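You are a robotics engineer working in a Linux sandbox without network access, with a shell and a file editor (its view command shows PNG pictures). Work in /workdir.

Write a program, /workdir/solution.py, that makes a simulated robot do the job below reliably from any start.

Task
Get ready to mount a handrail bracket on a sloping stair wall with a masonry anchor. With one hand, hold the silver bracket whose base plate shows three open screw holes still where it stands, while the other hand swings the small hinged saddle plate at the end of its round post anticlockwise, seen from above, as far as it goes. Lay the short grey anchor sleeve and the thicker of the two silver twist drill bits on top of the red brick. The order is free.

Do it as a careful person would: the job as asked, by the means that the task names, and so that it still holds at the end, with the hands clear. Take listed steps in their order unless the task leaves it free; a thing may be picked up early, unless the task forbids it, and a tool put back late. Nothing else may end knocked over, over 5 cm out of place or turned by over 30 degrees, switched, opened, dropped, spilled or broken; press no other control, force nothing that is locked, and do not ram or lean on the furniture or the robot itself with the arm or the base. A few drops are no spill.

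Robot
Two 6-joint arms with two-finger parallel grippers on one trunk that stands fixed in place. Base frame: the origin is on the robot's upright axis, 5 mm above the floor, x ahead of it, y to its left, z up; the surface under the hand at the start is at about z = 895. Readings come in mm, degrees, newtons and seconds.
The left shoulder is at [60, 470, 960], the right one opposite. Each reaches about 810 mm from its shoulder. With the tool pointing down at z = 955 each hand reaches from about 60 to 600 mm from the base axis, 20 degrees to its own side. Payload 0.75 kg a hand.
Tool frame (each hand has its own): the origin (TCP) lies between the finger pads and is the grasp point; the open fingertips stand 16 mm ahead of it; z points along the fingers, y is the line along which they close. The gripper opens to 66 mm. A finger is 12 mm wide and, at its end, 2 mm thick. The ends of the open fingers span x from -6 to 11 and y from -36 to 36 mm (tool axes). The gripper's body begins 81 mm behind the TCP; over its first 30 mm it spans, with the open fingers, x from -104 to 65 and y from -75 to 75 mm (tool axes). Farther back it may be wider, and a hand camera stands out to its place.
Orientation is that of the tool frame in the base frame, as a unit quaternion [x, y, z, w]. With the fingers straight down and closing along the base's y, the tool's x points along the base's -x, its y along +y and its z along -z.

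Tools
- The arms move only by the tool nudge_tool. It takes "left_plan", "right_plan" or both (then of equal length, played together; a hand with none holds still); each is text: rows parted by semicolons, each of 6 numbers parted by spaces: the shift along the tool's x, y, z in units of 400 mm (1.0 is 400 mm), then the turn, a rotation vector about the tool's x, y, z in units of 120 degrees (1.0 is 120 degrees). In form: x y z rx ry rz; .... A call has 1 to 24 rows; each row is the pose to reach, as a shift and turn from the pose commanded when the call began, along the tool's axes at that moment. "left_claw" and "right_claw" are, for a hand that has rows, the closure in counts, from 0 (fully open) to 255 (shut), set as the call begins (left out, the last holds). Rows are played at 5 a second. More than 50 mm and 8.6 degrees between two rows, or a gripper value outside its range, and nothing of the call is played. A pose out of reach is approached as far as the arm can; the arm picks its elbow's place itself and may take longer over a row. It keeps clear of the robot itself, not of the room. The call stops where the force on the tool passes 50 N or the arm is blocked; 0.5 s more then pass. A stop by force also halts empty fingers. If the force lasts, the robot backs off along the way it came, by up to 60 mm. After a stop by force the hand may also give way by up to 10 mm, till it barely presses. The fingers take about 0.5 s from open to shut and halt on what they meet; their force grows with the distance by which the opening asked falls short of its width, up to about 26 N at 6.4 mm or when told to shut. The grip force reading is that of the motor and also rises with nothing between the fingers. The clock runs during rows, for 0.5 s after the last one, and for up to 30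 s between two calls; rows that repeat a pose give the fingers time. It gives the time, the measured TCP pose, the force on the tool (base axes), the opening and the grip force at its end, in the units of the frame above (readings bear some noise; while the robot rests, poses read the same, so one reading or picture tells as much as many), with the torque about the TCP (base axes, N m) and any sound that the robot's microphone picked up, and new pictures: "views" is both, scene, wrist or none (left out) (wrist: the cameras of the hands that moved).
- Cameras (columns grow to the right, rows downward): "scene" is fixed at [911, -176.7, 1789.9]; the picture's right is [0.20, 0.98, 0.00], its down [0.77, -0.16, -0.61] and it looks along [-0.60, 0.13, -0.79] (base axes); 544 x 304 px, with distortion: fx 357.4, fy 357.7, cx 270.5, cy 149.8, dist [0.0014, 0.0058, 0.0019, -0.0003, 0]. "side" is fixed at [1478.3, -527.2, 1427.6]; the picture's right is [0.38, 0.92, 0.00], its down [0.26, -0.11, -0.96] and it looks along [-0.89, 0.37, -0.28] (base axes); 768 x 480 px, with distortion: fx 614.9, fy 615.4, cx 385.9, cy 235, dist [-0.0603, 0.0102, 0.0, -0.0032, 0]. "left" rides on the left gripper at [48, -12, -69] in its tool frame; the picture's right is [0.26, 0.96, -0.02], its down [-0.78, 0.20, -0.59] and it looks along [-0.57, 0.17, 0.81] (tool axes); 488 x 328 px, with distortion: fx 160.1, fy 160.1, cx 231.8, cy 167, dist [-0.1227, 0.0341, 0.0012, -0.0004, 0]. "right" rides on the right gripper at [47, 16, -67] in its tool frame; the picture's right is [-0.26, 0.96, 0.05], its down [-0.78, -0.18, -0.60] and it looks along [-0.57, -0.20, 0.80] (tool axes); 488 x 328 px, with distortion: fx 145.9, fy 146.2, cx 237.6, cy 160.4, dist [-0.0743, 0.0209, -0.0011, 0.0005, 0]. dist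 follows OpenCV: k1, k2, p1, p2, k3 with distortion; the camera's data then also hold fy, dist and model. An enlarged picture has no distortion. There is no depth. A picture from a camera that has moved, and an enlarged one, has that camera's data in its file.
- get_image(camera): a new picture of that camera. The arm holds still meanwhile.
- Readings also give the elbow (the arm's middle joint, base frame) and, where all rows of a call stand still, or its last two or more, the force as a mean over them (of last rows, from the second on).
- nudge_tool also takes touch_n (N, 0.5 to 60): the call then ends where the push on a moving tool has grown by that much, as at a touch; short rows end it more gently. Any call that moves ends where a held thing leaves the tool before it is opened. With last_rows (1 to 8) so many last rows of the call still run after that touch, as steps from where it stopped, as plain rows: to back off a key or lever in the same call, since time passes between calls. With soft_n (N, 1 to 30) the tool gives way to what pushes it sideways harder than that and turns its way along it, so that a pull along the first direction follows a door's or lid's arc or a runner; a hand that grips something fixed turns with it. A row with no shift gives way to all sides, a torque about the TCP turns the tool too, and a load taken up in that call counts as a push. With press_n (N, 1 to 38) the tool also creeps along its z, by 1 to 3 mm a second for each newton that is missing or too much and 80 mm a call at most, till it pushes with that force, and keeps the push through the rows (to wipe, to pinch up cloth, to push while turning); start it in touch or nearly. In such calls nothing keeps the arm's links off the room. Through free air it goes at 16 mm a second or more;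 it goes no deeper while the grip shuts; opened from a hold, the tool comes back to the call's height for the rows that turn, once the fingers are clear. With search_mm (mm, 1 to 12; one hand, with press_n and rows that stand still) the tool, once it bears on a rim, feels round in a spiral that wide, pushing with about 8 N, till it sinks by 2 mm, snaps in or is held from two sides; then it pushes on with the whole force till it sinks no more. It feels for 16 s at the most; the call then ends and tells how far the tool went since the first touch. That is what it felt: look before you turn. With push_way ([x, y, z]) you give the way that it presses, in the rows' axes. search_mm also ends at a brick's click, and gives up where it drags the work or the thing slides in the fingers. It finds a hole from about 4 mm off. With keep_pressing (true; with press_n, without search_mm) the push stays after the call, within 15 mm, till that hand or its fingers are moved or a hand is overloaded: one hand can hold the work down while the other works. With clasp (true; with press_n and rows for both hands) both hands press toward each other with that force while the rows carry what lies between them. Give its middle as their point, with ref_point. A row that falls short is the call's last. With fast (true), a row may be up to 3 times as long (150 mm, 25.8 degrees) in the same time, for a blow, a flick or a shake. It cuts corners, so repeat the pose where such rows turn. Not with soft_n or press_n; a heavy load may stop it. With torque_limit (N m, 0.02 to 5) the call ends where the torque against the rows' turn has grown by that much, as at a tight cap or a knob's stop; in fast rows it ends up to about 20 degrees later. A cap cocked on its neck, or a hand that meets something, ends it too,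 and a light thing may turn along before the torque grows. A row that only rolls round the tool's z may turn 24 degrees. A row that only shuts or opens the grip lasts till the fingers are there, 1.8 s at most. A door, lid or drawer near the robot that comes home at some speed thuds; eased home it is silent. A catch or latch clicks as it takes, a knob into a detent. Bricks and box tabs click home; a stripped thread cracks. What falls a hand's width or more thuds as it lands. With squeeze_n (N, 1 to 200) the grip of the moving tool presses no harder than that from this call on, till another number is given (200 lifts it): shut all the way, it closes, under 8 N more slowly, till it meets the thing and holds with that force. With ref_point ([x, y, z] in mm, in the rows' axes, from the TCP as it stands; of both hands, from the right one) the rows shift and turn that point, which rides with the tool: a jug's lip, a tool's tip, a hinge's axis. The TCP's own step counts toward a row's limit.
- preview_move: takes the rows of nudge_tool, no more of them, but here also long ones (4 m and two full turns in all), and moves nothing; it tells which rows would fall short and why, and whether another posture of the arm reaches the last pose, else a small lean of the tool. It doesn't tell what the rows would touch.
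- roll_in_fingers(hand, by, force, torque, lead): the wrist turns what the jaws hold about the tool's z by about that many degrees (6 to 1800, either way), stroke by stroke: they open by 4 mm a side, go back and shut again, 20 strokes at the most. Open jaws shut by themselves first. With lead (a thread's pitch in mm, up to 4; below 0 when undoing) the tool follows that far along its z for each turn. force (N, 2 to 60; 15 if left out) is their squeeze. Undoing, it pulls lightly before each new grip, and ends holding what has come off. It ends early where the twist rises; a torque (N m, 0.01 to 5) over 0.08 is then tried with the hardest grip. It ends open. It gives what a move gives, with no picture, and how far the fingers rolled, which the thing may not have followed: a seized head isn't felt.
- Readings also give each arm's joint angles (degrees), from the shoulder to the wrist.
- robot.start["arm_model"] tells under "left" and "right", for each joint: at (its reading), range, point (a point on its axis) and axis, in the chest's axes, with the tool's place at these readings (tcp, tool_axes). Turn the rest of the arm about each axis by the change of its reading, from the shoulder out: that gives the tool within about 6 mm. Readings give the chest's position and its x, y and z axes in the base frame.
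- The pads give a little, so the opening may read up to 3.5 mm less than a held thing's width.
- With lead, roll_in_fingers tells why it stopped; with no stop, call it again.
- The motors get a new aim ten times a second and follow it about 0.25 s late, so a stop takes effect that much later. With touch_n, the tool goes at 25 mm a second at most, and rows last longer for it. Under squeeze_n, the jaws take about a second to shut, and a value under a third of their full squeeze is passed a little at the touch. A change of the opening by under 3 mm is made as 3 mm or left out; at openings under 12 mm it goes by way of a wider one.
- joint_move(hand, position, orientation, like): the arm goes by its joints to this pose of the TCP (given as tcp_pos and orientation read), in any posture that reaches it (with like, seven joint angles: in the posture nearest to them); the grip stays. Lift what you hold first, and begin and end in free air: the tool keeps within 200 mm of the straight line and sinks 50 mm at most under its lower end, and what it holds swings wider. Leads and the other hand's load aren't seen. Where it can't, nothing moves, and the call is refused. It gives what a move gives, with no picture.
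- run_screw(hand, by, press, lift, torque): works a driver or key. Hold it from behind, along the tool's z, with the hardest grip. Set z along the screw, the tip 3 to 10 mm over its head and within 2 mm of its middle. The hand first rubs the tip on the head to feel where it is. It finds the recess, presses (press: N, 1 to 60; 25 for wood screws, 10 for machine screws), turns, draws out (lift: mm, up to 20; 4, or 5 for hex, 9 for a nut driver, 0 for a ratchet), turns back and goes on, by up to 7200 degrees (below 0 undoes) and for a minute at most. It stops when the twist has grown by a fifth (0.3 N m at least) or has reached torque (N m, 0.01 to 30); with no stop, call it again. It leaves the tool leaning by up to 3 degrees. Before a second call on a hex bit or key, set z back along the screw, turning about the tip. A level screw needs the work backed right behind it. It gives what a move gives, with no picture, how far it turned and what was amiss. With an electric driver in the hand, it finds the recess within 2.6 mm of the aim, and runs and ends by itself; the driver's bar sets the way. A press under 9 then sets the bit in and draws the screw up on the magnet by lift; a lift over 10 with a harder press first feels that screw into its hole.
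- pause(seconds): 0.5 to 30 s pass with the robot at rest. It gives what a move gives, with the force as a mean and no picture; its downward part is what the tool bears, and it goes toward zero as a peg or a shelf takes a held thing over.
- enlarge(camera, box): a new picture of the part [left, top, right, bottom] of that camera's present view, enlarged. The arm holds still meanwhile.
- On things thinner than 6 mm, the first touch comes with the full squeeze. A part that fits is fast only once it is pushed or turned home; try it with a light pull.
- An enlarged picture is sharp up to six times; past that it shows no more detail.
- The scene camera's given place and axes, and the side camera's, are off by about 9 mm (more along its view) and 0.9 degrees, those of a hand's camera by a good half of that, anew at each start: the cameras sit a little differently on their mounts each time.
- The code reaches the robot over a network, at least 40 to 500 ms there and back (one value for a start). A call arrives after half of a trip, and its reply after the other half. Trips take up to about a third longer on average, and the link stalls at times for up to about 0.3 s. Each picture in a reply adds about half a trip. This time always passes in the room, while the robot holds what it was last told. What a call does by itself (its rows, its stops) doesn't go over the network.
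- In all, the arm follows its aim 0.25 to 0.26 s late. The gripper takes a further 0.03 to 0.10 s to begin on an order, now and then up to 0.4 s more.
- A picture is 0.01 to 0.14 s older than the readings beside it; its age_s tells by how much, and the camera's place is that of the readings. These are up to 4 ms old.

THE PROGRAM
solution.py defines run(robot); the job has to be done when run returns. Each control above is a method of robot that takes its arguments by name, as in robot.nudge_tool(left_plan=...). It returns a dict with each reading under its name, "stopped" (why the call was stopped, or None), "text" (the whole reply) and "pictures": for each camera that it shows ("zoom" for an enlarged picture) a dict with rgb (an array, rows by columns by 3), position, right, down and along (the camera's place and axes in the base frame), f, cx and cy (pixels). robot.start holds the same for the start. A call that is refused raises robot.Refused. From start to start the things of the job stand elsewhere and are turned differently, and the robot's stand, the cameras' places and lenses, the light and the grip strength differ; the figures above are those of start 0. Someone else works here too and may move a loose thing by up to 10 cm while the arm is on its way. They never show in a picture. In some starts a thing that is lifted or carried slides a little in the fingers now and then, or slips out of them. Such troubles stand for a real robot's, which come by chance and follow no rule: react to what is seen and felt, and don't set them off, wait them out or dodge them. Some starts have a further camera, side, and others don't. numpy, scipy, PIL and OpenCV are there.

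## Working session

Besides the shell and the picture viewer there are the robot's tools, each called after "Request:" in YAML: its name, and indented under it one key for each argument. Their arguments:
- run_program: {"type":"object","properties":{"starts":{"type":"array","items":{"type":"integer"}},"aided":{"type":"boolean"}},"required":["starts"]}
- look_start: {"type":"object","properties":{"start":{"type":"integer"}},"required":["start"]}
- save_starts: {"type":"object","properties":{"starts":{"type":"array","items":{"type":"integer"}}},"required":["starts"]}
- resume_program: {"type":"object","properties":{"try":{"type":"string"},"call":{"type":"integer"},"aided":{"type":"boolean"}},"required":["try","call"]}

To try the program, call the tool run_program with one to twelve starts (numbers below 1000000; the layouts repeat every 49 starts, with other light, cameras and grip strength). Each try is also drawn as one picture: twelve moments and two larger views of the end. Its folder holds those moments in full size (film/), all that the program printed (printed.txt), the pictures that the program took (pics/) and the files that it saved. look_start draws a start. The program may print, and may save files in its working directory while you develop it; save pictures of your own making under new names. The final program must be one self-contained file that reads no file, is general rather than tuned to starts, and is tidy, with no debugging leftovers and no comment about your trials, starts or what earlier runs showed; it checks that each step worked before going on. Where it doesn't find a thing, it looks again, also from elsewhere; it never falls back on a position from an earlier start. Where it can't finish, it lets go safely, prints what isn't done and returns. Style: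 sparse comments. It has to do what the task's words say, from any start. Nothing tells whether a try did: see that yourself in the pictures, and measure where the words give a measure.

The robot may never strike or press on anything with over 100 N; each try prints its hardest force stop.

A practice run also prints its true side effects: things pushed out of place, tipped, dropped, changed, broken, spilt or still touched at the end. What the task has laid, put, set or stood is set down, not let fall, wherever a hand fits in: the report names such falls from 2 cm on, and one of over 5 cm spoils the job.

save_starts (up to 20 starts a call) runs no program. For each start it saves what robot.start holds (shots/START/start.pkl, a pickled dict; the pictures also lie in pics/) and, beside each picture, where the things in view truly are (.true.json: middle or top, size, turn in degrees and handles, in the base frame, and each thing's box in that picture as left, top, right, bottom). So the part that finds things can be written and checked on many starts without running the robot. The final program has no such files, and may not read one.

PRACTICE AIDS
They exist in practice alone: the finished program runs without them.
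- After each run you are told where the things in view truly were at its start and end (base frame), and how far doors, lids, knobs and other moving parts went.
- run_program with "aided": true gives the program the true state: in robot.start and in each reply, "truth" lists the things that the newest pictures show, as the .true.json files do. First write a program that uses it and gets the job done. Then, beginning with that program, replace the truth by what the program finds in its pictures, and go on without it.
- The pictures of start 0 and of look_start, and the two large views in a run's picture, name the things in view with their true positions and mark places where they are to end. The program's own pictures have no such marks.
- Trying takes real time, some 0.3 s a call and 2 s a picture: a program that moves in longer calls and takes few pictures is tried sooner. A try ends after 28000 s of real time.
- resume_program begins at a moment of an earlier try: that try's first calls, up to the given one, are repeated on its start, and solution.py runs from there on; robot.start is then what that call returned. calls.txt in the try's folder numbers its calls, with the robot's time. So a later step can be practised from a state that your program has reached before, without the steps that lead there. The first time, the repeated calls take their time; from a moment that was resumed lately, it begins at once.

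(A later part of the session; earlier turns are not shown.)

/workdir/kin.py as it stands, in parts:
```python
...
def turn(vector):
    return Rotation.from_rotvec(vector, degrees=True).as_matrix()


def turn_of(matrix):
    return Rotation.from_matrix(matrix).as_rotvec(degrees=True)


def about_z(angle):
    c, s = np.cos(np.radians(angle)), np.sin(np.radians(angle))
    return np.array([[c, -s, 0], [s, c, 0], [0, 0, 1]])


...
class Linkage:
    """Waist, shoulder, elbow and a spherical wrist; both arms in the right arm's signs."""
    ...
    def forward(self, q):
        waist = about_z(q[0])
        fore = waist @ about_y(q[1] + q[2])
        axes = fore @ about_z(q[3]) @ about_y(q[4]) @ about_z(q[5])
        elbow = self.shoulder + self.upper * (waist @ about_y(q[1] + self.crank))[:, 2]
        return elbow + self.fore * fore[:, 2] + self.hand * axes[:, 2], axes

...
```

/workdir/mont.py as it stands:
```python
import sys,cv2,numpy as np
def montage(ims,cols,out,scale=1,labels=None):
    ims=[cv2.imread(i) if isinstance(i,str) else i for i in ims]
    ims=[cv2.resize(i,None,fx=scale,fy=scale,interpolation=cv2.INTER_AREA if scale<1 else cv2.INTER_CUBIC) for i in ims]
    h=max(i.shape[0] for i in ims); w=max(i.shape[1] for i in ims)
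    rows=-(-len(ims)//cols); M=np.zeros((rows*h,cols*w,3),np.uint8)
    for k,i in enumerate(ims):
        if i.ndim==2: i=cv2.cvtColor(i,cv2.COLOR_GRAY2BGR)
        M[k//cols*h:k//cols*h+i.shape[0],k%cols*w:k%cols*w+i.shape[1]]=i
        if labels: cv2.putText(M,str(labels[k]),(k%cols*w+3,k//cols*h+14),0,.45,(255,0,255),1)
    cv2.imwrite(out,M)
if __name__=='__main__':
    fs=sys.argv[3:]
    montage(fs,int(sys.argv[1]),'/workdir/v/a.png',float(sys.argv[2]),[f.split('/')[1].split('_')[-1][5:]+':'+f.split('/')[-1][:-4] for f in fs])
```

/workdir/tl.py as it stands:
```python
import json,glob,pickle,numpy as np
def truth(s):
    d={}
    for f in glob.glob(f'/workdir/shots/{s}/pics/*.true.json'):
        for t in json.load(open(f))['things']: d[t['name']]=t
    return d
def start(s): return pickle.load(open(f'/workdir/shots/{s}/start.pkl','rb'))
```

Request:
run_program:
  starts: [1,5,16]
  aided: true

```text
start 1: the program ran to its end; ended at 258 s after 155 calls; force stops 0; side effects: none; picture: runs/005_start1/film.png
truly, at the start (base frame, mm): bare handrail bracket middle [362.0, 46.0, 929.0], turned -144.0 degrees; bracket saddle middle [401.0, -8.0, 958.0], turned to -0.0 degrees (shut -40.0, open 40.0); lead anchor middle [461.0, 152.0, 896.0], turned -115.0 degrees; brick middle [612.0, 119.0, 924.0], turned 87.0 degrees; thick masonry bit middle [490.0, 127.0, 896.0], turned -31.0 degrees; pointed pan-head screw middle [454.0, 198.0, 896.0], turned 27.0 degrees; machine screw middle [533.0, -54.0, 896.0], turned 66.0 degrees; machine screw middle [540.0, -30.0, 896.0], turned 84.0 degrees; concrete screw middle [535.0, -157.0, 896.0], turned -70.0 degrees; concrete screw middle [536.0, -166.0, 896.0], turned -65.0 degrees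; concrete screw middle [536.0, -175.0, 896.0], turned -61.0 degrees; thin masonry bit middle [541.0, -277.0, 894.0], turned -62.0 degrees; bracket cover plate middle [646.0, -146.0, 895.0], turned 8.0 degrees
truly, at the end (base frame, mm): bare handrail bracket middle [362.0, 46.0, 929.0], turned -144.0 degrees; bracket saddle middle [401.0, -8.0, 958.0], turned to -0.0 degrees (shut -40.0, open 40.0); lead anchor middle [461.0, 152.0, 896.0], turned -115.0 degrees; brick middle [612.0, 119.0, 924.0], turned 87.0 degrees; thick masonry bit middle [490.0, 127.0, 896.0], turned -31.0 degrees; machine screw middle [540.0, -30.0, 896.0], turned 84.0 degrees; machine screw middle [533.0, -54.0, 896.0], turned 66.0 degrees; pointed pan-head screw middle [454.0, 198.0, 896.0], turned 27.0 degrees; concrete screw middle [535.0, -157.0, 896.0], turned -70.0 degrees; concrete screw middle [536.0, -166.0, 896.0], turned -65.0 degrees; concrete screw middle [536.0, -175.0, 896.0], turned -61.0 degrees; bracket cover plate middle [646.0, -146.0, 895.0], turned 8.0 degrees; thin masonry bit middle [541.0, -277.0, 894.0], turned -62.0 degrees; blow-out pump middle [352.0, 600.0, 913.0], turned -176.0 degrees; brass anchor middle [768.0, -87.0, 900.0], turned -68.0 degrees
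truly, parts that move: bracket saddle turns from -40 (shut) to 40 (open) degrees: -0 at the start, -0 to -0 on the way, -0 at the end; drill speed slider slides from 0 (shut) to 12 (open) mm: 0 at the start, 0 to 0 on the way, 0 at the end; drill direction switch slides from -5 (shut) to 5 (open) mm: -0 at the start, -0 to -0 on the way, -0 at the end; drill trigger slides from 0 (shut) to 8 (open) mm: -0 at the start, -0 to -0 on the way, -0 at the end; drill mode collar turns from 0 (shut) to 90 (open) degrees: 45 at the start, 45 to 45 on the way, 45 at the end; drill chuck turns from 0 (shut) to 150 (open) degrees: 0 at the start, 0 to 0 on the way, 0 at the end
small None ['left hand out of reach, approached as far as the arm can: row 2 (row 2: the arm would meet the other arm; short by 13.0 mm and 2.0 degrees)']
big None ['left hand out of reach, approached as far as the arm can: row 13 (row 13: the arm would meet the other arm; short by 2.0 mm and 4.0 degrees)']
far None ['left hand out of reach, approached as far as the arm can: row 6 (row 6: the arm is stretched; short by 10.0 mm and 1.0 degrees)']
far None ['left hand out of reach, approached as far as the arm can: row 5 (row 5: the arm is stretched; short by 25.0 mm and 2.0 degrees)']
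far None ['left hand out of reach, approached as far as the arm can: row 3 (row 3: the arm is stretched; short by 6.0 mm and 2.0 degrees)']

start 5: the program ran to its end; ended at 269 s after 160 calls; force stops 0; side effects: hole brush was pushed out of place; picture: runs/005_start5/film.png
truly, at the start (base frame, mm): bare handrail bracket middle [336.0, 14.0, 939.0], turned 141.0 degrees; bracket saddle middle [294.0, -37.0, 968.0], turned to -0.0 degrees (shut -40.0, open 40.0); lead anchor middle [438.0, 175.0, 907.0], turned -111.0 degrees; brick middle [583.0, 189.0, 935.0], turned -76.0 degrees; thick masonry bit middle [468.0, 152.0, 906.0], turned -27.0 degrees; pointed pan-head screw middle [429.0, 220.0, 907.0], turned 30.0 degrees; machine screw middle [522.0, -26.0, 906.0], turned 69.0 degrees; concrete screw middle [530.0, -128.0, 907.0], turned -66.0 degrees; concrete screw middle [532.0, -137.0, 907.0], turned -62.0 degrees; concrete screw middle [532.0, -147.0, 907.0], turned -58.0 degrees; machine screw middle [528.0, -2.0, 906.0], turned 88.0 degrees; thin masonry bit middle [543.0, -248.0, 905.0], turned -58.0 degrees; drill chuck middle [541.0, -386.0, 1112.0], turned to 0.0 degrees (shut 0.0, open 150.0); drill mode collar middle [524.0, -415.0, 1112.0], turned to 45.0 degrees (shut 0.0, open 90.0); bracket cover plate middle [640.0, -112.0, 906.0], turned 11.0 degrees; drill trigger middle [512.0, -435.0, 1065.0], slid to -0.0 (shut 0.0, open 8.0)
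truly, at the end (base frame, mm): bare handrail bracket middle [336.0, 14.0, 939.0], turned 141.0 degrees; bracket saddle middle [294.0, -37.0, 968.0], turned to -0.0 degrees (shut -40.0, open 40.0); lead anchor middle [438.0, 175.0, 907.0], turned -111.0 degrees; brick middle [583.0, 189.0, 935.0], turned -76.0 degrees; thick masonry bit middle [468.0, 152.0, 906.0], turned -27.0 degrees; machine screw middle [522.0, -26.0, 906.0], turned 69.0 degrees; machine screw middle [528.0, -2.0, 906.0], turned 88.0 degrees; concrete screw middle [530.0, -128.0, 907.0], turned -66.0 degrees; concrete screw middle [532.0, -137.0, 907.0], turned -62.0 degrees; concrete screw middle [532.0, -147.0, 907.0], turned -58.0 degrees; pointed pan-head screw middle [429.0, 220.0, 907.0], turned 30.0 degrees; thin masonry bit middle [543.0, -248.0, 905.0], turned -58.0 degrees; bracket cover plate middle [640.0, -112.0, 906.0], turned 11.0 degrees; blow-out pump middle [292.0, 621.0, 923.0], turned -174.0 degrees; drill chuck middle [541.0, -386.0, 1112.0], turned to 0.0 degrees (shut 0.0, open 150.0); brass anchor middle [724.0, -2.0, 911.0], turned -44.0 degrees
truly, parts that move: bracket saddle turns from -40 (shut) to 40 (open) degrees: -0 at the start, -0 to -0 on the way, -0 at the end; drill chuck turns from 0 (shut) to 150 (open) degrees: 0 at the start, 0 to 0 on the way, 0 at the end; drill mode collar turns from 0 (shut) to 90 (open) degrees: 45 at the start, 45 to 45 on the way, 45 at the end; drill trigger slides from 0 (shut) to 8 (open) mm: -0 at the start, -0 to -0 on the way, -0 at the end; pump plunger slides from 0 (shut) to 90 (open) mm: -0 at the start, -0 to -0 on the way, -0 at the end; drill direction switch slides from -5 (shut) to 5 (open) mm: -0 at the start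, -0 to -0 on the way, -0 at the end; pack release button turns from 0 (shut) to 12 (open) degrees: -0 at the start, -0 to -0 on the way, -0 at the end; drill speed slider slides from 0 (shut) to 12 (open) mm: 0 at the start, 0 to 0 on the way, 0 at the end
big None ['left hand out of reach, approached as far as the arm can: row 1 (row 1: the arm would meet the other arm; short by 3.0 mm and 3.0 degrees)']
small None ['left hand out of reach, approached as far as the arm can: row 1 (row 1: the arm would meet the other arm; short by 15.0 mm and 2.0 degrees)']
big None ['left hand out of reach, approached as far as the arm can: row 10 (row 10: joint 6 at its end (1 is at the shoulder); short by 2.0 mm and 3.0 degrees)']

start 16: the program ran to its end; ended at 281 s after 159 calls; force stops 1, the hardest at 50 N; side effects: bracket on the floor; bracket was pushed out of place; bracket was dropped, not set down; picture: runs/005_start16/film.png
truly, at the start (base frame, mm): bare handrail bracket middle [402.0, -89.0, 933.0], turned 116.0 degrees; bracket saddle middle [342.0, -118.0, 962.0], turned to -0.0 degrees (shut -40.0, open 40.0); lead anchor middle [485.0, 55.0, 901.0], turned -113.0 degrees; brick middle [630.0, 114.0, 929.0], turned 112.0 degrees; thick masonry bit middle [515.0, 30.0, 900.0], turned -29.0 degrees; pointed pan-head screw middle [478.0, 100.0, 901.0], turned 28.0 degrees; machine screw middle [563.0, -149.0, 900.0], turned 67.0 degrees; machine screw middle [569.0, -125.0, 900.0], turned 86.0 degrees; concrete screw middle [567.0, -252.0, 901.0], turned -68.0 degrees; concrete screw middle [569.0, -261.0, 901.0], turned -64.0 degrees; concrete screw middle [568.0, -270.0, 901.0], turned -60.0 degrees
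truly, at the end (base frame, mm): bare handrail bracket middle [656.0, -167.0, 16.0], turned 106.0 degrees; bracket saddle middle [728.0, -176.0, 11.0], turned to -3.3 degrees (shut -40.0, open 40.0); lead anchor middle [485.0, 55.0, 901.0], turned -113.0 degrees; brick middle [630.0, 114.0, 929.0], turned 112.0 degrees; thick masonry bit middle [515.0, 30.0, 900.0], turned -29.0 degrees; pointed pan-head screw middle [478.0, 100.0, 901.0], turned 28.0 degrees; blow-out pump middle [365.0, 500.0, 917.0], turned -175.0 degrees; hole brush middle [473.0, 531.0, 904.0], turned -174.0 degrees; concrete block middle [634.0, 525.0, 941.0], turned 93.0 degrees; machine screw middle [569.0, -125.0, 900.0], turned 86.0 degrees; cross-head screwdriver middle [712.0, 244.0, 910.0], turned -176.0 degrees; machine screw middle [563.0, -149.0, 900.0], turned 67.0 degrees; concrete screw middle [567.0, -252.0, 901.0], turned -68.0 degrees; concrete screw middle [569.0, -261.0, 901.0], turned -64.0 degrees; concrete screw middle [568.0, -270.0, 901.0], turned -60.0 degrees; pump plunger middle [345.0, 717.0, 917.0], slid to -0.0 (shut 0.0, open 90.0)
truly, parts that move: bracket saddle turns from -40 (shut) to 40 (open) degrees: -0 at the start, -3.3 to -0 on the way, -3.3 at the end; pump plunger slides from 0 (shut) to 90 (open) mm: -0 at the start, -0 to -0 on the way, -0 at the end
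big None ['left hand out of reach, approached as far as the arm can: row 8 (row 8: the arm would meet the other arm; short by 8.0 mm and 6.0 degrees)']
small None ['left hand out of reach, approached as far as the arm can: row 1 (row 1: the arm would meet the other arm; short by 16.0 mm and 2.0 degrees)']
big stopped in row 7 (left hand): the force on the tool passed its limit at 50 N (the readings are from after the stop) (hand on the other arm); the commanded pose is now the measured one []
big None ['left hand out of reach, approached as far as the arm can: row 10 (row 10: joint 6 at its end (1 is at the shoulder); short by 1.0 mm and 3.0 degrees)']
far None ['left hand out of reach, approached as far as the arm can: row 5 (row 5: the arm is stretched; short by 4.0 mm and 3.0 degrees)']
far None ['left hand out of reach, approached as far as the arm can: row 1 (row 1: the arm is stretched; short by 20.0 mm and 3.0 degrees)']
far None ['left hand out of reach, approached as far as the arm can: row 6 (row 6: the arm is stretched; short by 24.0 mm and 3.0 degrees)']
small None ['left hand out of reach, approached as far as the arm can: row 1 (row 1: the arm is stretched; short by 7.0 mm and 1.0 degrees)']
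far None ['left hand out of reach, approached as far as the arm can: row 10 (row 10: the arm is stretched; short by 5.0 mm and 1.0 degrees)']
small None ['left hand out of reach, approached as far as the arm can: row 1 (row 1: the arm is stretched; short by 20.0 mm and 2.0 degrees)']
small None ['left hand out of reach, approached as far as the arm can: row 1 (row 1: the arm is stretched; short by 14.0 mm and 2.0 degrees)']
```

```bash
cd /workdir; cat > an1.py <<'E'
import pickle,numpy as np,cv2
from kin import *
np.set_printoptions(precision=2,suppress=True,linewidth=200)
img=np.full((6*170,1500,3),255,np.uint8)
for c,(s,h) in enumerate(((1,'right'),(5,'right'),(16,'right'))):
    st,log=pickle.load(open(f'runs/005_start{s}/log.pkl','rb'))
    L=Linkage(st,h); prev=None; rows=[]
    for hh,tag,q,r in log:
        if hh!=h or tag=='pic': continue
        m=np.array(r[h+'_joint angles'])[L.used]*L.signs
        if prev is not None and tag!='hold':
            p,R=L.forward(q)
            rows.append(np.r_[q-m,q-prev,np.hypot(*(p-L.shoulder-100*R[:,2])[:2]),tag=='small',np.linalg.norm(L.forward(m)[0]-r[h+'_tcp_pos']),q[2]])
        prev=q
    rows=np.array(rows); print(s,h,L.upper,L.fore,L.hand,L.crank,'fk err',rows[:,14].max(),'min elbow',rows[:,15].min())
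    for j in range(6):
        cv2.line(img,(c*500,j*170+85),(c*500+490,j*170+85),(0,0,0))
        for y in(-1,1): cv2.line(img,(c*500,j*170+85+y*30),(c*500+490,j*170+85+y*30),(200,200,200))
        for r in rows: cv2.circle(img,(int(c*500+(r[12]-350)*1.3),int(j*170+85-r[j]*30)),3,(0,0,255) if r[6+j]>0 else (255,0,0),1 if r[13] else -1)
cv2.imwrite('v/a.png',img)
E
python3 an1.py
```

```text
1 right 305.85828417749286 300.05782775991696 199.72668825172062 11.22481305883515 fk err 1.043050517124618 min elbow 47.40278835328972
5 right 305.8043328666224 300.02388238271965 199.7157229664205 11.225845864209536 fk err 1.0583671475516796 min elbow 30.07054621593389
16 right 305.8771812345602 300.0147163057173 199.8225462754391 11.217556739320628 fk err 0.8937283641488101 min elbow 35.83777076897302
```

View /workdir/v/a.png

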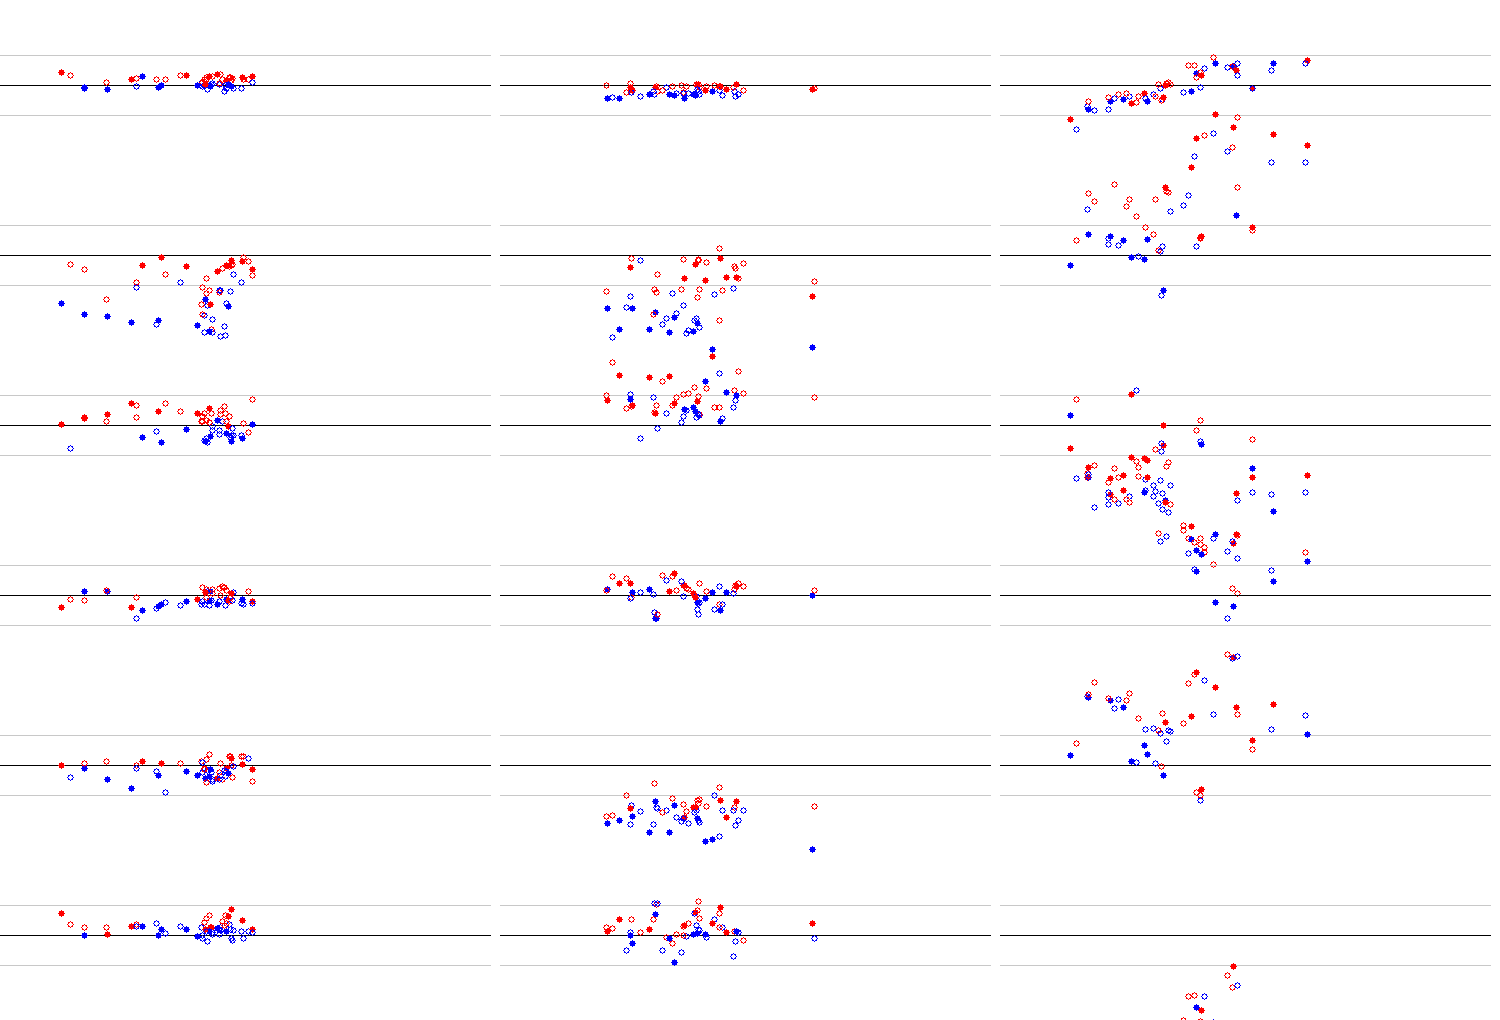

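```bash
cd /workdir
cat > shape.py <<'E'
import pickle,numpy as np,cv2,json,glob
from kin import *
from scipy.optimize import least_squares
from scipy.ndimage import map_coordinates
from mont import montage
np.set_printoptions(precision=2,suppress=True,linewidth=200)
P0=dict(u0=-55,u1=21,hw=24,th=5.5,cr=5,h1u=10,h1v=14,h2u=-42,hr=5.5,pu0=-20,pu1=55,pr=8,sw=16,sh=10,s0=7,s1=10.5)
def seg(a,b,n):
    a,b=np.array(a,float),np.array(b,float); t=(np.arange(n)+.5)/n
    return a+np.outer(t,b-a),np.tile((b-a)/np.linalg.norm(b-a),(n,1))
def arc(c,e1,e2,r,a0,a1,n):
    a=np.radians(a0+(a1-a0)*(np.arange(n)+.5)/n)[:,None]; e1,e2=np.array(e1),np.array(e2)
    return np.array(c)+r*(np.cos(a)*e1+np.sin(a)*e2),-np.sin(a)*e1+np.cos(a)*e2
def model(P,eye):
    g=type('g',(),P); X,Y,Z=np.eye(3); c=[]
    for s in(-1,1):
        c+=[seg([g.u0+g.cr,s*g.hw,g.th if s*eye[1]<g.hw else 0.3],[g.u1-g.cr,s*g.hw,g.th if s*eye[1]<g.hw else 0.3],16)]
    for u,far in((g.u0,eye[0]>g.u0),(g.u1,eye[0]<g.u1)):
        c+=[seg([u,-g.hw+g.cr,g.th*far],[u,g.hw-g.cr,g.th*far],12)]
    for h in([g.h1u,g.h1v],[g.h1u,-g.h1v],[g.h2u,0]): c+=[arc(h+[g.th],X,Y,g.hr,0,360,12)]
    n0=sum(len(x[0]) for x in c)
    e=np.array([eye[1],eye[2]-66]); a=np.arctan2(e[1],e[0]); b=np.arccos(g.pr/np.linalg.norm(e))
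    for s in(-1,1):
        o=[g.pr*np.cos(a+s*b),66+g.pr*np.sin(a+s*b)]; c+=[seg([g.pu0+2]+o,[g.pu1-2]+o,20)]
    for u,facing in((g.pu0,eye[0]<g.pu0),(g.pu1,eye[0]>g.pu1)):
        m=np.degrees(a)+180*facing; c+=[arc([u,0,66],Y,Z,g.pr-.7,m-70,m+70,6)]
    for s in(-1,1):
        c+=[seg([61+g.s1,-g.sw+1,66+s*g.sh],[61+g.s1,g.sw-1,66+s*g.sh],10)]
        w=np.linspace(-.9,.9,6); c+=[(np.c_[61+g.s0+(g.s1-g.s0)*w*w,np.full(6,s*g.sw),66+g.sh*w],np.c_[2*(g.s1-g.s0)*w/g.sh,0*w,1+0*w])]
    p,t=np.vstack([x[0] for x in c]),np.vstack([x[1] for x in c])
    return p,t
def visible(p,eye):
    d=eye-p; d/=np.linalg.norm(d,axis=1)[:,None]
    q=p[:,None]+d[:,None]*np.arange(3,130,1.5)[None,:,None]; u,v,w=q[...,0],q[...,1],q[...,2]
    hit=((v**2+(w-66)**2<7.5**2)&(u>-19)&(u<54))|((abs(v)<6.5)&(w<62)&(w>0)&(u>-20)&(u<5))|((abs(v)<5)&(abs(w-66)<5)&(u>55)&(u<67))|((abs(v)<15)&(abs(w-66)<9)&(abs(u-68-.035*(w-66)**2)<1))
    return ~hit.any(1)
class V:
    def __init__(s,pic,origin,head):
        s.rgb=pic['rgb']; s.f,s.c=pic['f'],np.array([pic['cx'],pic['cy']])
        B=about_z(head); s.B=B; s.o=np.array(origin)
        s.A=B.T@np.c_[pic['right'],pic['down'],pic['along']]; s.e=B.T@(np.array(pic['position'])-origin); s.x=np.zeros(6)
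        s.g=cv2.GaussianBlur(s.rgb.astype(np.float32).mean(2),(0,0),.8)
    def cam(s,x):
        R=turn(x[3:]); c=np.array([0,0,50]); return R@(s.e-c)+c+x[:3],R@s.A
    def proj(s,p,x):
        e,A=s.cam(x); d=(p-e)@A; return d[...,:2]/d[...,2:]*s.f+s.c
    def match(s,P,reach):
        eye=s.cam(s.x)[0]; s.eye=eye; p,t=model(P,eye); u=s.proj(p,s.x); tt=s.proj(p+.1*t,s.x)-u
        n=np.c_[-tt[:,1],tt[:,0]]; n/=np.linalg.norm(n,axis=1)[:,None]
        o=np.arange(-reach,reach+.01,.25); q=u[:,None]+n[:,None]*o[None,:,None]
        pr=map_coordinates(s.g,[q[...,1],q[...,0]],order=1,mode='nearest'); gr=np.abs(pr[:,4:]-pr[:,:-4]); o=o[2:-2]
        k=(gr*np.exp(-.5*(o/reach*1.3)**2)).argmax(1); s.vis=visible(p,eye)
        s.w=s.vis*np.minimum(gr[np.arange(len(k)),k]/8,1); s.m=u+n*o[k][:,None]; s.n=n
    def res(s,P,x): return s.w*((s.proj(model(P,s.eye)[0],x)-s.m)*s.n).sum(1)
    def coarse(s,P):
        g=cv2.GaussianBlur(s.g,(0,0),2.5); gx,gy=cv2.Sobel(g,-1,1,0)/8,cv2.Sobel(g,-1,0,1)/8; m=np.hypot(gx,gy)+3; gx/=m; gy/=m
        p,t=model(P,s.e); v=visible(p,s.e); p,t=p[v],t[v]; best=(0,)
        los=(s.e-[0,0,50]); dist=np.linalg.norm(los); los/=dist; a=np.cross(los,[1,0,0]); a/=np.linalg.norm(a); b=np.cross(los,a)
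        G=np.array([i*a+j*b+k*los for i in range(-24,25,2) for j in range(-24,25,2) for k in(-12,-6,0,6,12)])
        for yaw in(-6,-3,0,3,6):
            x=np.r_[0,0,0,0,0,yaw]; u=s.proj(p[None]-G[:,None],x); tt=s.proj(p+.1*t,x)-s.proj(p,x); tt/=np.linalg.norm(tt,axis=1)[:,None]
            i=np.clip(u[...,1].round().astype(int),0,g.shape[0]-1); j=np.clip(u[...,0].round().astype(int),0,g.shape[1]-1)
            sc=(np.abs(gx[i,j]*tt[:,1]-gy[i,j]*tt[:,0])-np.abs(gx[i,j]*tt[:,0]+gy[i,j]*tt[:,1])).mean(1)
            if sc.max()>best[0]: best=(sc.max(),np.r_[G[sc.argmax()],0,0,yaw])
        s.x=best[1]; s.score=best[0]
    def fit(s,P,rs=(8,5,3)):
        for r in rs:
            s.match(P,r); s.x=least_squares(lambda x:np.r_[s.res(P,x),x/10],s.x,loss='cauchy',f_scale=r/4).x
    def draw(s,P,k=2):
        im=cv2.resize(s.rgb[...,::-1],None,fx=k,fy=k,interpolation=cv2.INTER_CUBIC); U=s.proj(model(P,s.eye)[0],s.x)
        for u in U[s.vis]: cv2.circle(im,tuple(np.int32((u+.5)*k*4-2)),4,(0,0,255),-1,cv2.LINE_AA,2)
        c=np.int32((U.min(0)+U.max(0))/2*k); return cv2.getRectSubPix(im,(560,460),(float(c[0]),float(c[1])))
def views(runs):
    out=[]
    for run in runs:
        st,log=pickle.load(open(run+'/log.pkl','rb')); T={t['name']:t for t in st['truth']}; b=T['bare handrail bracket']
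        for h,tag,pic,r in log:
            if tag=='pic':
                v=V(pic,[*b['centre'][:2],b['foot_top_z'][0]],b['yaw']+90); v.h=h; v.r=r; v.run=run; out.append(v)
    return out
if __name__=='__main__':
    vs=views(['runs/005_start1','runs/005_start5'])
    P=dict(P0)
    for v in vs: v.coarse(P); v.fit(P)
    print([round(float(v.score),2) for v in vs])
    good=[v for v in vs if v.score>.3]
    free=[k for k in P if k not in('u0','pu1')]
    for it in range(8):
        x=least_squares(lambda x:np.concatenate([v.res(dict(P,**dict(zip(free,x))),v.x) for v in good]+[(x-[P0[k] for k in free])*.1]),[P[k] for k in free],loss='cauchy',max_nfev=4).x
        P.update(zip(free,x))
        for v in good: v.fit(P,(5 if it<4 else 3,))
    print({k:round(float(x),2) for k,x in P.items()})
    pickle.dump((P,[v.x for v in vs],[v.score for v in vs]),open('shape.pkl','wb'))
    montage([v.draw(P) for v in good[::3]][:9],3,'v/a.png')
E
time python3 shape.py
```

```text
[0.45, 0.48, 0.42, 0.46, 0.4, 0.45, 0.49, 0.45, 0.45, 0.45, 0.47, 0.42, 0.47, 0.33, 0.39, 0.5, 0.37, 0.46, 0.35, 0.33, 0.41, 0.44, 0.47, 0.43, 0.28, 0.45, 0.46, 0.45, 0.39, 0.4, 0.34, 0.48, 0.39, 0.36, 0.42, 0.44]
{'u0': -55.0, 'u1': 20.34, 'hw': 23.69, 'th': 6.1, 'cr': -42.14, 'h1u': 7.61, 'h1v': 16.33, 'h2u': -43.36, 'hr': 6.17, 'pu0': -18.84, 'pu1': 55.0, 'pr': 8.1, 'sw': 13.5, 'sh': 12.58, 's0': 3.02, 's1': 10.23}
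real	0m17.989s
user	0m20.134s
sys	0m0.383s
```

View /workdir/v/a.png

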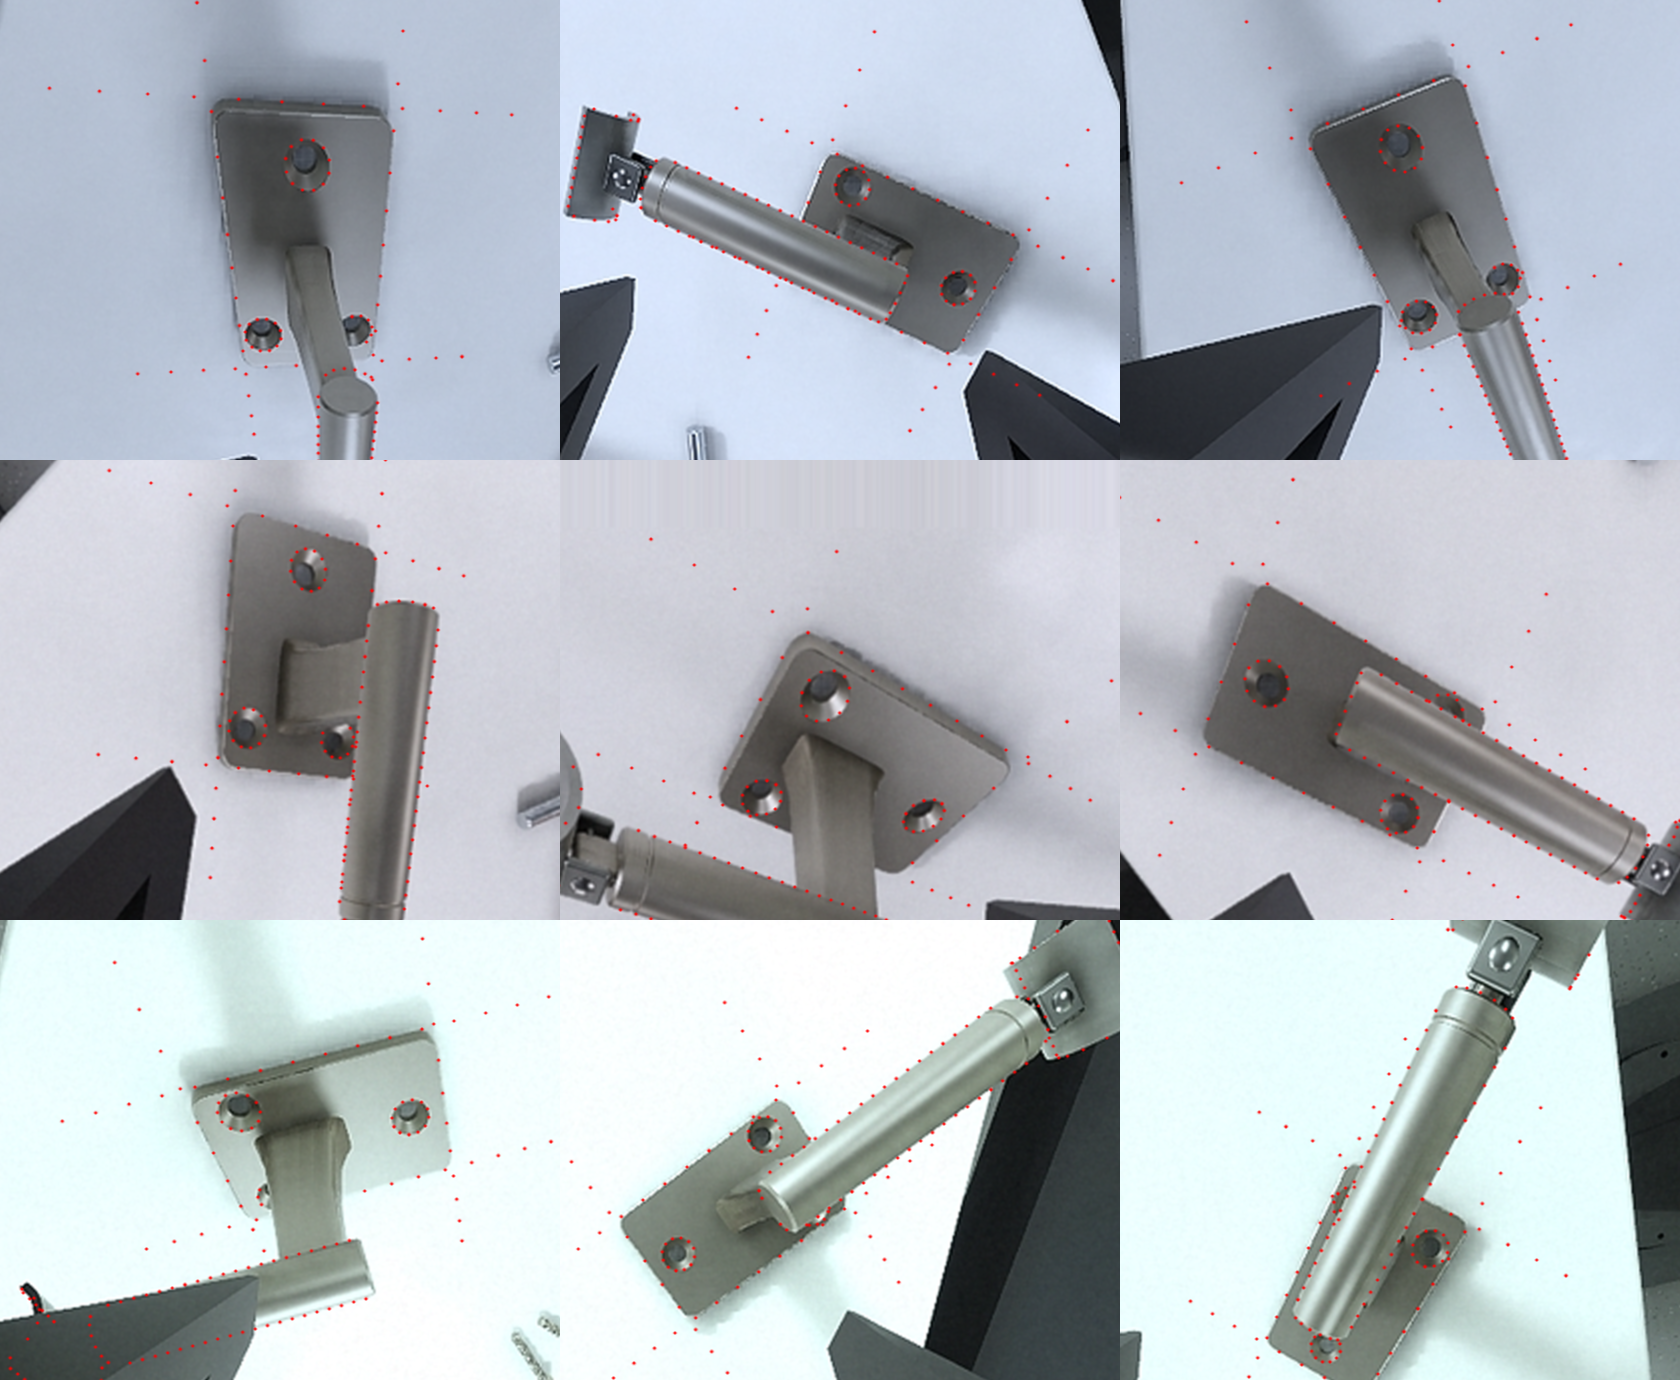

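```bash
cd /workdir; sed -i "s/not in('u0','pu1')/not in('u0','pu1','cr')/; s/^P0=.*/P0=dict(u0=-55,u1=21,hw=23.8,th=5.5,cr=5,h1u=8,h1v=16.3,h2u=-43,hr=5.8,pu0=-19,pu1=55,pr=8,sw=13.5,sh=12,s0=5,s1=10.2)/; s/range(8):/range(16):/; s/it<4/it<8/" shape.py; python3 shape.py; cat > an2.py <<'E'
from shape import *
vs=views(['runs/005_start1','runs/005_start5']); P,X,S=pickle.load(open('shape.pkl','rb'))
for v,x,s in zip(vs,X,S):
    h=v.h; p=np.array(v.r[h+'_tcp_pos']); R=Rotation.from_quat(v.r[h+'_orientation']).as_matrix()
    e,A=v.cam(x); E=v.B@A@v.A.T@v.B.T
    pt=v.B@e+v.o+E@(p-(v.B@v.e+v.o))
    v.x=x; v.match(P,3)
    print(v.run[-1],h[0],'%.2f'%np.median(abs(v.res(P,x))[v.w>.5]),'world',(pt-p).round(1),turn_of(E).round(1),'tool',(R.T@(pt-p)).round(1),(R.T@turn_of(E)).round(1),np.int32(v.r[h+'_joint angles'])[[0,1,3,4,5,6]])
E
python3 an2.py
```

```text
[0.5, 0.49, 0.47, 0.46, 0.41, 0.46, 0.51, 0.44, 0.47, 0.46, 0.46, 0.42, 0.48, 0.36, 0.39, 0.51, 0.4, 0.43, 0.39, 0.33, 0.49, 0.48, 0.5, 0.44, 0.31, 0.43, 0.49, 0.49, 0.44, 0.43, 0.34, 0.52, 0.39, 0.42, 0.46, 0.43]
{'u0': -55.0, 'u1': 20.32, 'hw': 23.62, 'th': 6.58, 'cr': 5.0, 'h1u': 7.71, 'h1v': 16.19, 'h2u': -43.33, 'hr': 6.14, 'pu0': -18.0, 'pu1': 55.0, 'pr': 8.07, 'sw': 13.27, 'sh': 14.82, 's0': 3.28, 's1': 9.48}
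1 l 0.25 world [-13.1  18.3   6.9] [-0.9 -0.2  2.7] tool [ 18.7   0.1 -14.3] [-0.7  0.  -2.8] [ 63   9  86 -21  66   5]
1 l 0.25 world [18.1 14.4  9.3] [-0.5  0.9  3. ] tool [ 17.1  -5.8 -17.2] [-1.1 -0.  -3. ] [  42   28   59   23   86 -125]
1 l 0.25 world [-9.1 19.1  9.6] [-1.2 -0.7  2.4] tool [ 19.1  -1.  -13.2] [-0.7 -0.1 -2.7] [ 65  14  85 -25  69  -9]
1 l 0.25 world [-9.9 -3.8 19.9] [-0.4  1.3  1.9] tool [ 13.   -0.8 -18.4] [-0.2  0.7 -2.2] [50 21 67  8 76 91]
1 l 0.25 world [-3.9 -9.1 16.9] [-1.5  0.4  1.7] tool [ 10.8  -2.8 -16.1] [-0.1  1.  -2.1] [ 61  22  70 -11  73 143]
1 l 0.25 world [-14.1   6.5  16.2] [1.1 1.2 2.8] tool [ 14.5  -0.8 -17.1] [-0.9  0.9 -3. ] [52 22 69  7 80 35]
1 l 0.25 world [-8.3 18.2 15.2] [-0.7 -1.1  2.5] tool [ 19.9  -1.5 -15.3] [-0.9  0.1 -2.7] [ 62  23  65 -19  87 -22]
1 l 0.25 world [-17.7   0.5  10.4] [-0.4  0.6  1.9] tool [ 13.8   1.2 -15.2] [-0.2 -0.1 -2. ] [60 12 89 -9 54 83]
1 l 0.25 world [-11.3 -11.8  12.1] [-0.7 -0.3  2.1] tool [ 12.9  -1.1 -15.7] [ 0.1 -0.3 -2.2] [ 66  23  70 -21  78 128]
1 r 0.25 world [ 2.9 -3.5  2.1] [ 2.7  1.5 -2.6] tool [-3.1 -0.3 -3.8] [-2.7  0.8  2.8] [50 22 76 30 56 61]
1 r 0.25 world [ 2.5 -3.9  1.4] [ 2.4  1.7 -2.7] tool [-3.3 -0.5 -3.5] [-2.1  1.2  3.1] [50 22 76 28 54 73]
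1 r 0.25 world [ 2.8 -1.7  0.1] [ 2.9  2.  -2. ] tool [-1.9 -2.6 -0.6] [-2.8 -0.4  2.9] [53 24 66 12 65 25]
1 r 0.25 world [ 3.5  1.  -0.7] [ 2.8  2.7 -2.1] tool [-1.  -3.1  1.9] [-1.8 -1.8  3.7] [ 57  23  73   1  55 -23]
1 r 0.25 world [ 1.2 -2.1 -5.5] [ 2.4  3.4 -1.5] tool [1.9 3.5 4.5] [-1.4 -2.5  3.4] [ 67  24  69 -23  59 -53]
1 r 0.25 world [ 4.3 -2.3  0.3] [ 2.8  1.9 -2.3] tool [-3.6 -3.2 -1.1] [-2.5 -0.4  3.2] [54 25 68 15 57 32]
1 r 0.25 world [-3.1 -5.5 -6.5] [ 0.6  2.9 -1.9] tool [-7.5 -4.   3.3] [ 2.2 -0.6  2.6] [ 63  29  59 -13  68 163]
1 r 0.25 world [ 4.5 -4.  -1.8] [ 3.   1.9 -2.6] tool [ 0.6 -6.1  1.2] [-1.6 -1.2  4. ] [61 19 79 -4 48 17]
1 r 0.50 world [-0.4 -3.7  4.1] [ 1.9  2.1 -1.8] tool [-0.2 -1.1 -5.4] [-0.2  2.3  2.5] [ 46  27  65  31  67 104]
5 l 0.25 world [-3.3 11.1  1.2] [-1.1  1.5  1.6] tool [10.5  2.8 -4.2] [ 1.2  0.3 -2.1] [ 66  11  81 -21  69   6]
5 l 0.25 world [6.6 2.  3.2] [2.6 4.9 1.6] tool [ 0.4  7.6 -0. ] [ 4.   3.9 -1.3] [ 66   7  88 -23  60  -8]
5 l 0.25 world [-2.1  7.   4.6] [-0.   2.4  1. ] tool [ 4.8  5.5 -4.5] [ 1.2  2.1 -0.8] [ 66  29  51 -17  95  28]
5 l 0.25 world [1.4 3.7 6.7] [-1.1  3.   1.4] tool [-1.3 -2.2 -7.4] [-2.3  0.8 -2.5] [ 50  17  77   8  65 138]
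5 l 0.25 world [2.7 3.7 6.4] [-1.1  3.   1.5] tool [-0.6 -4.6 -6.4] [-2.7 -0.6 -2.1] [ 57  25  60  -3  80 174]
5 l 0.25 world [-1.6  6.5  8.2] [-1.3  2.3  1.3] tool [ 0.8  3.6 -9.9] [ 0.7  2.  -2. ] [49 18 76 16 71 66]
5 l 0.50 world [-2.8  6.8  6.8] [-0.6  1.4  1.8] tool [ 7.1  2.5 -6.7] [ 1.4  0.5 -1.8] [ 57  32  47  -3 100   6]
5 l 0.25 world [-2.   3.9  5.5] [-0.3  2.3  1.8] tool [-2.   1.3 -6.6] [-1.8  0.6 -2.3] [ 60  17  78  -9  63 122]
5 l 0.25 world [2.8 2.  7.1] [-0.9  2.5  1.4] tool [-1.4 -4.3 -6.5] [-2.7  0.1 -1.3] [ 61  41  32  -9 106 162]
5 r 0.25 world [ 4.7  3.8 -4.2] [-0.3 -2.3 -1.2] tool [-4.6  3.9  4.2] [-0.3 -2.5  0.7] [53 36 40 13 97 67]
5 r 0.25 world [-7.4 10.3  0.2] [-0.  -0.5  1.1] tool [-9.8 -7.7  2.2] [ 0.4 -0.2 -1.2] [  59    8   93   -4   41 -104]
5 r 0.50 world [ 1.  -0.2  7.7] [ 1.6  0.7 -0.7] tool [ 0.6  4.6 -6.2] [0.3 1.1 1.5] [ 70  25  64 -23  70 155]
5 r 0.75 world [-3.3  8.9  5. ] [ 0.7 -2.4 -4.3] tool [-7.2  7.2 -3.4] [ 2.7 -1.8  3.8] [60 25 63  1 79 -1]
5 r 0.25 world [-7.6  6.3 -1.1] [-0.6 -1.2  0.4] tool [-4.  -9.   0.8] [-0.8  0.6 -0.9] [  62   21   72   -7   60 -143]
5 r 0.25 world [5.2 8.9 0.2] [ 0.4 -1.7 -0.3] tool [-9.  4.  3.] [ 0.7 -1.7 -0.2] [58 20 69  1 72 23]
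5 r 0.25 world [-2.4  8.7  0.3] [ 0.4 -0.6  0.1] tool [-7.7 -2.5  4. ] [ 0.6 -0.1 -0.3] [ 49  18  77  20  61 -82]
5 r 0.25 world [-9.9  9.  -2.1] [ 0.1 -0.6  1.2] tool [ -5.1 -12.5  -1.7] [ 0.7  0.6 -1. ] [  71   14   89  -38   50 -116]
5 r 0.50 world [4.3 8.5 3.6] [ 1.3 -1.8  0.4] tool [-8.1  6.1 -1.1] [-0.6 -2.1  0. ] [ 70  25  62 -22  81  50]
```

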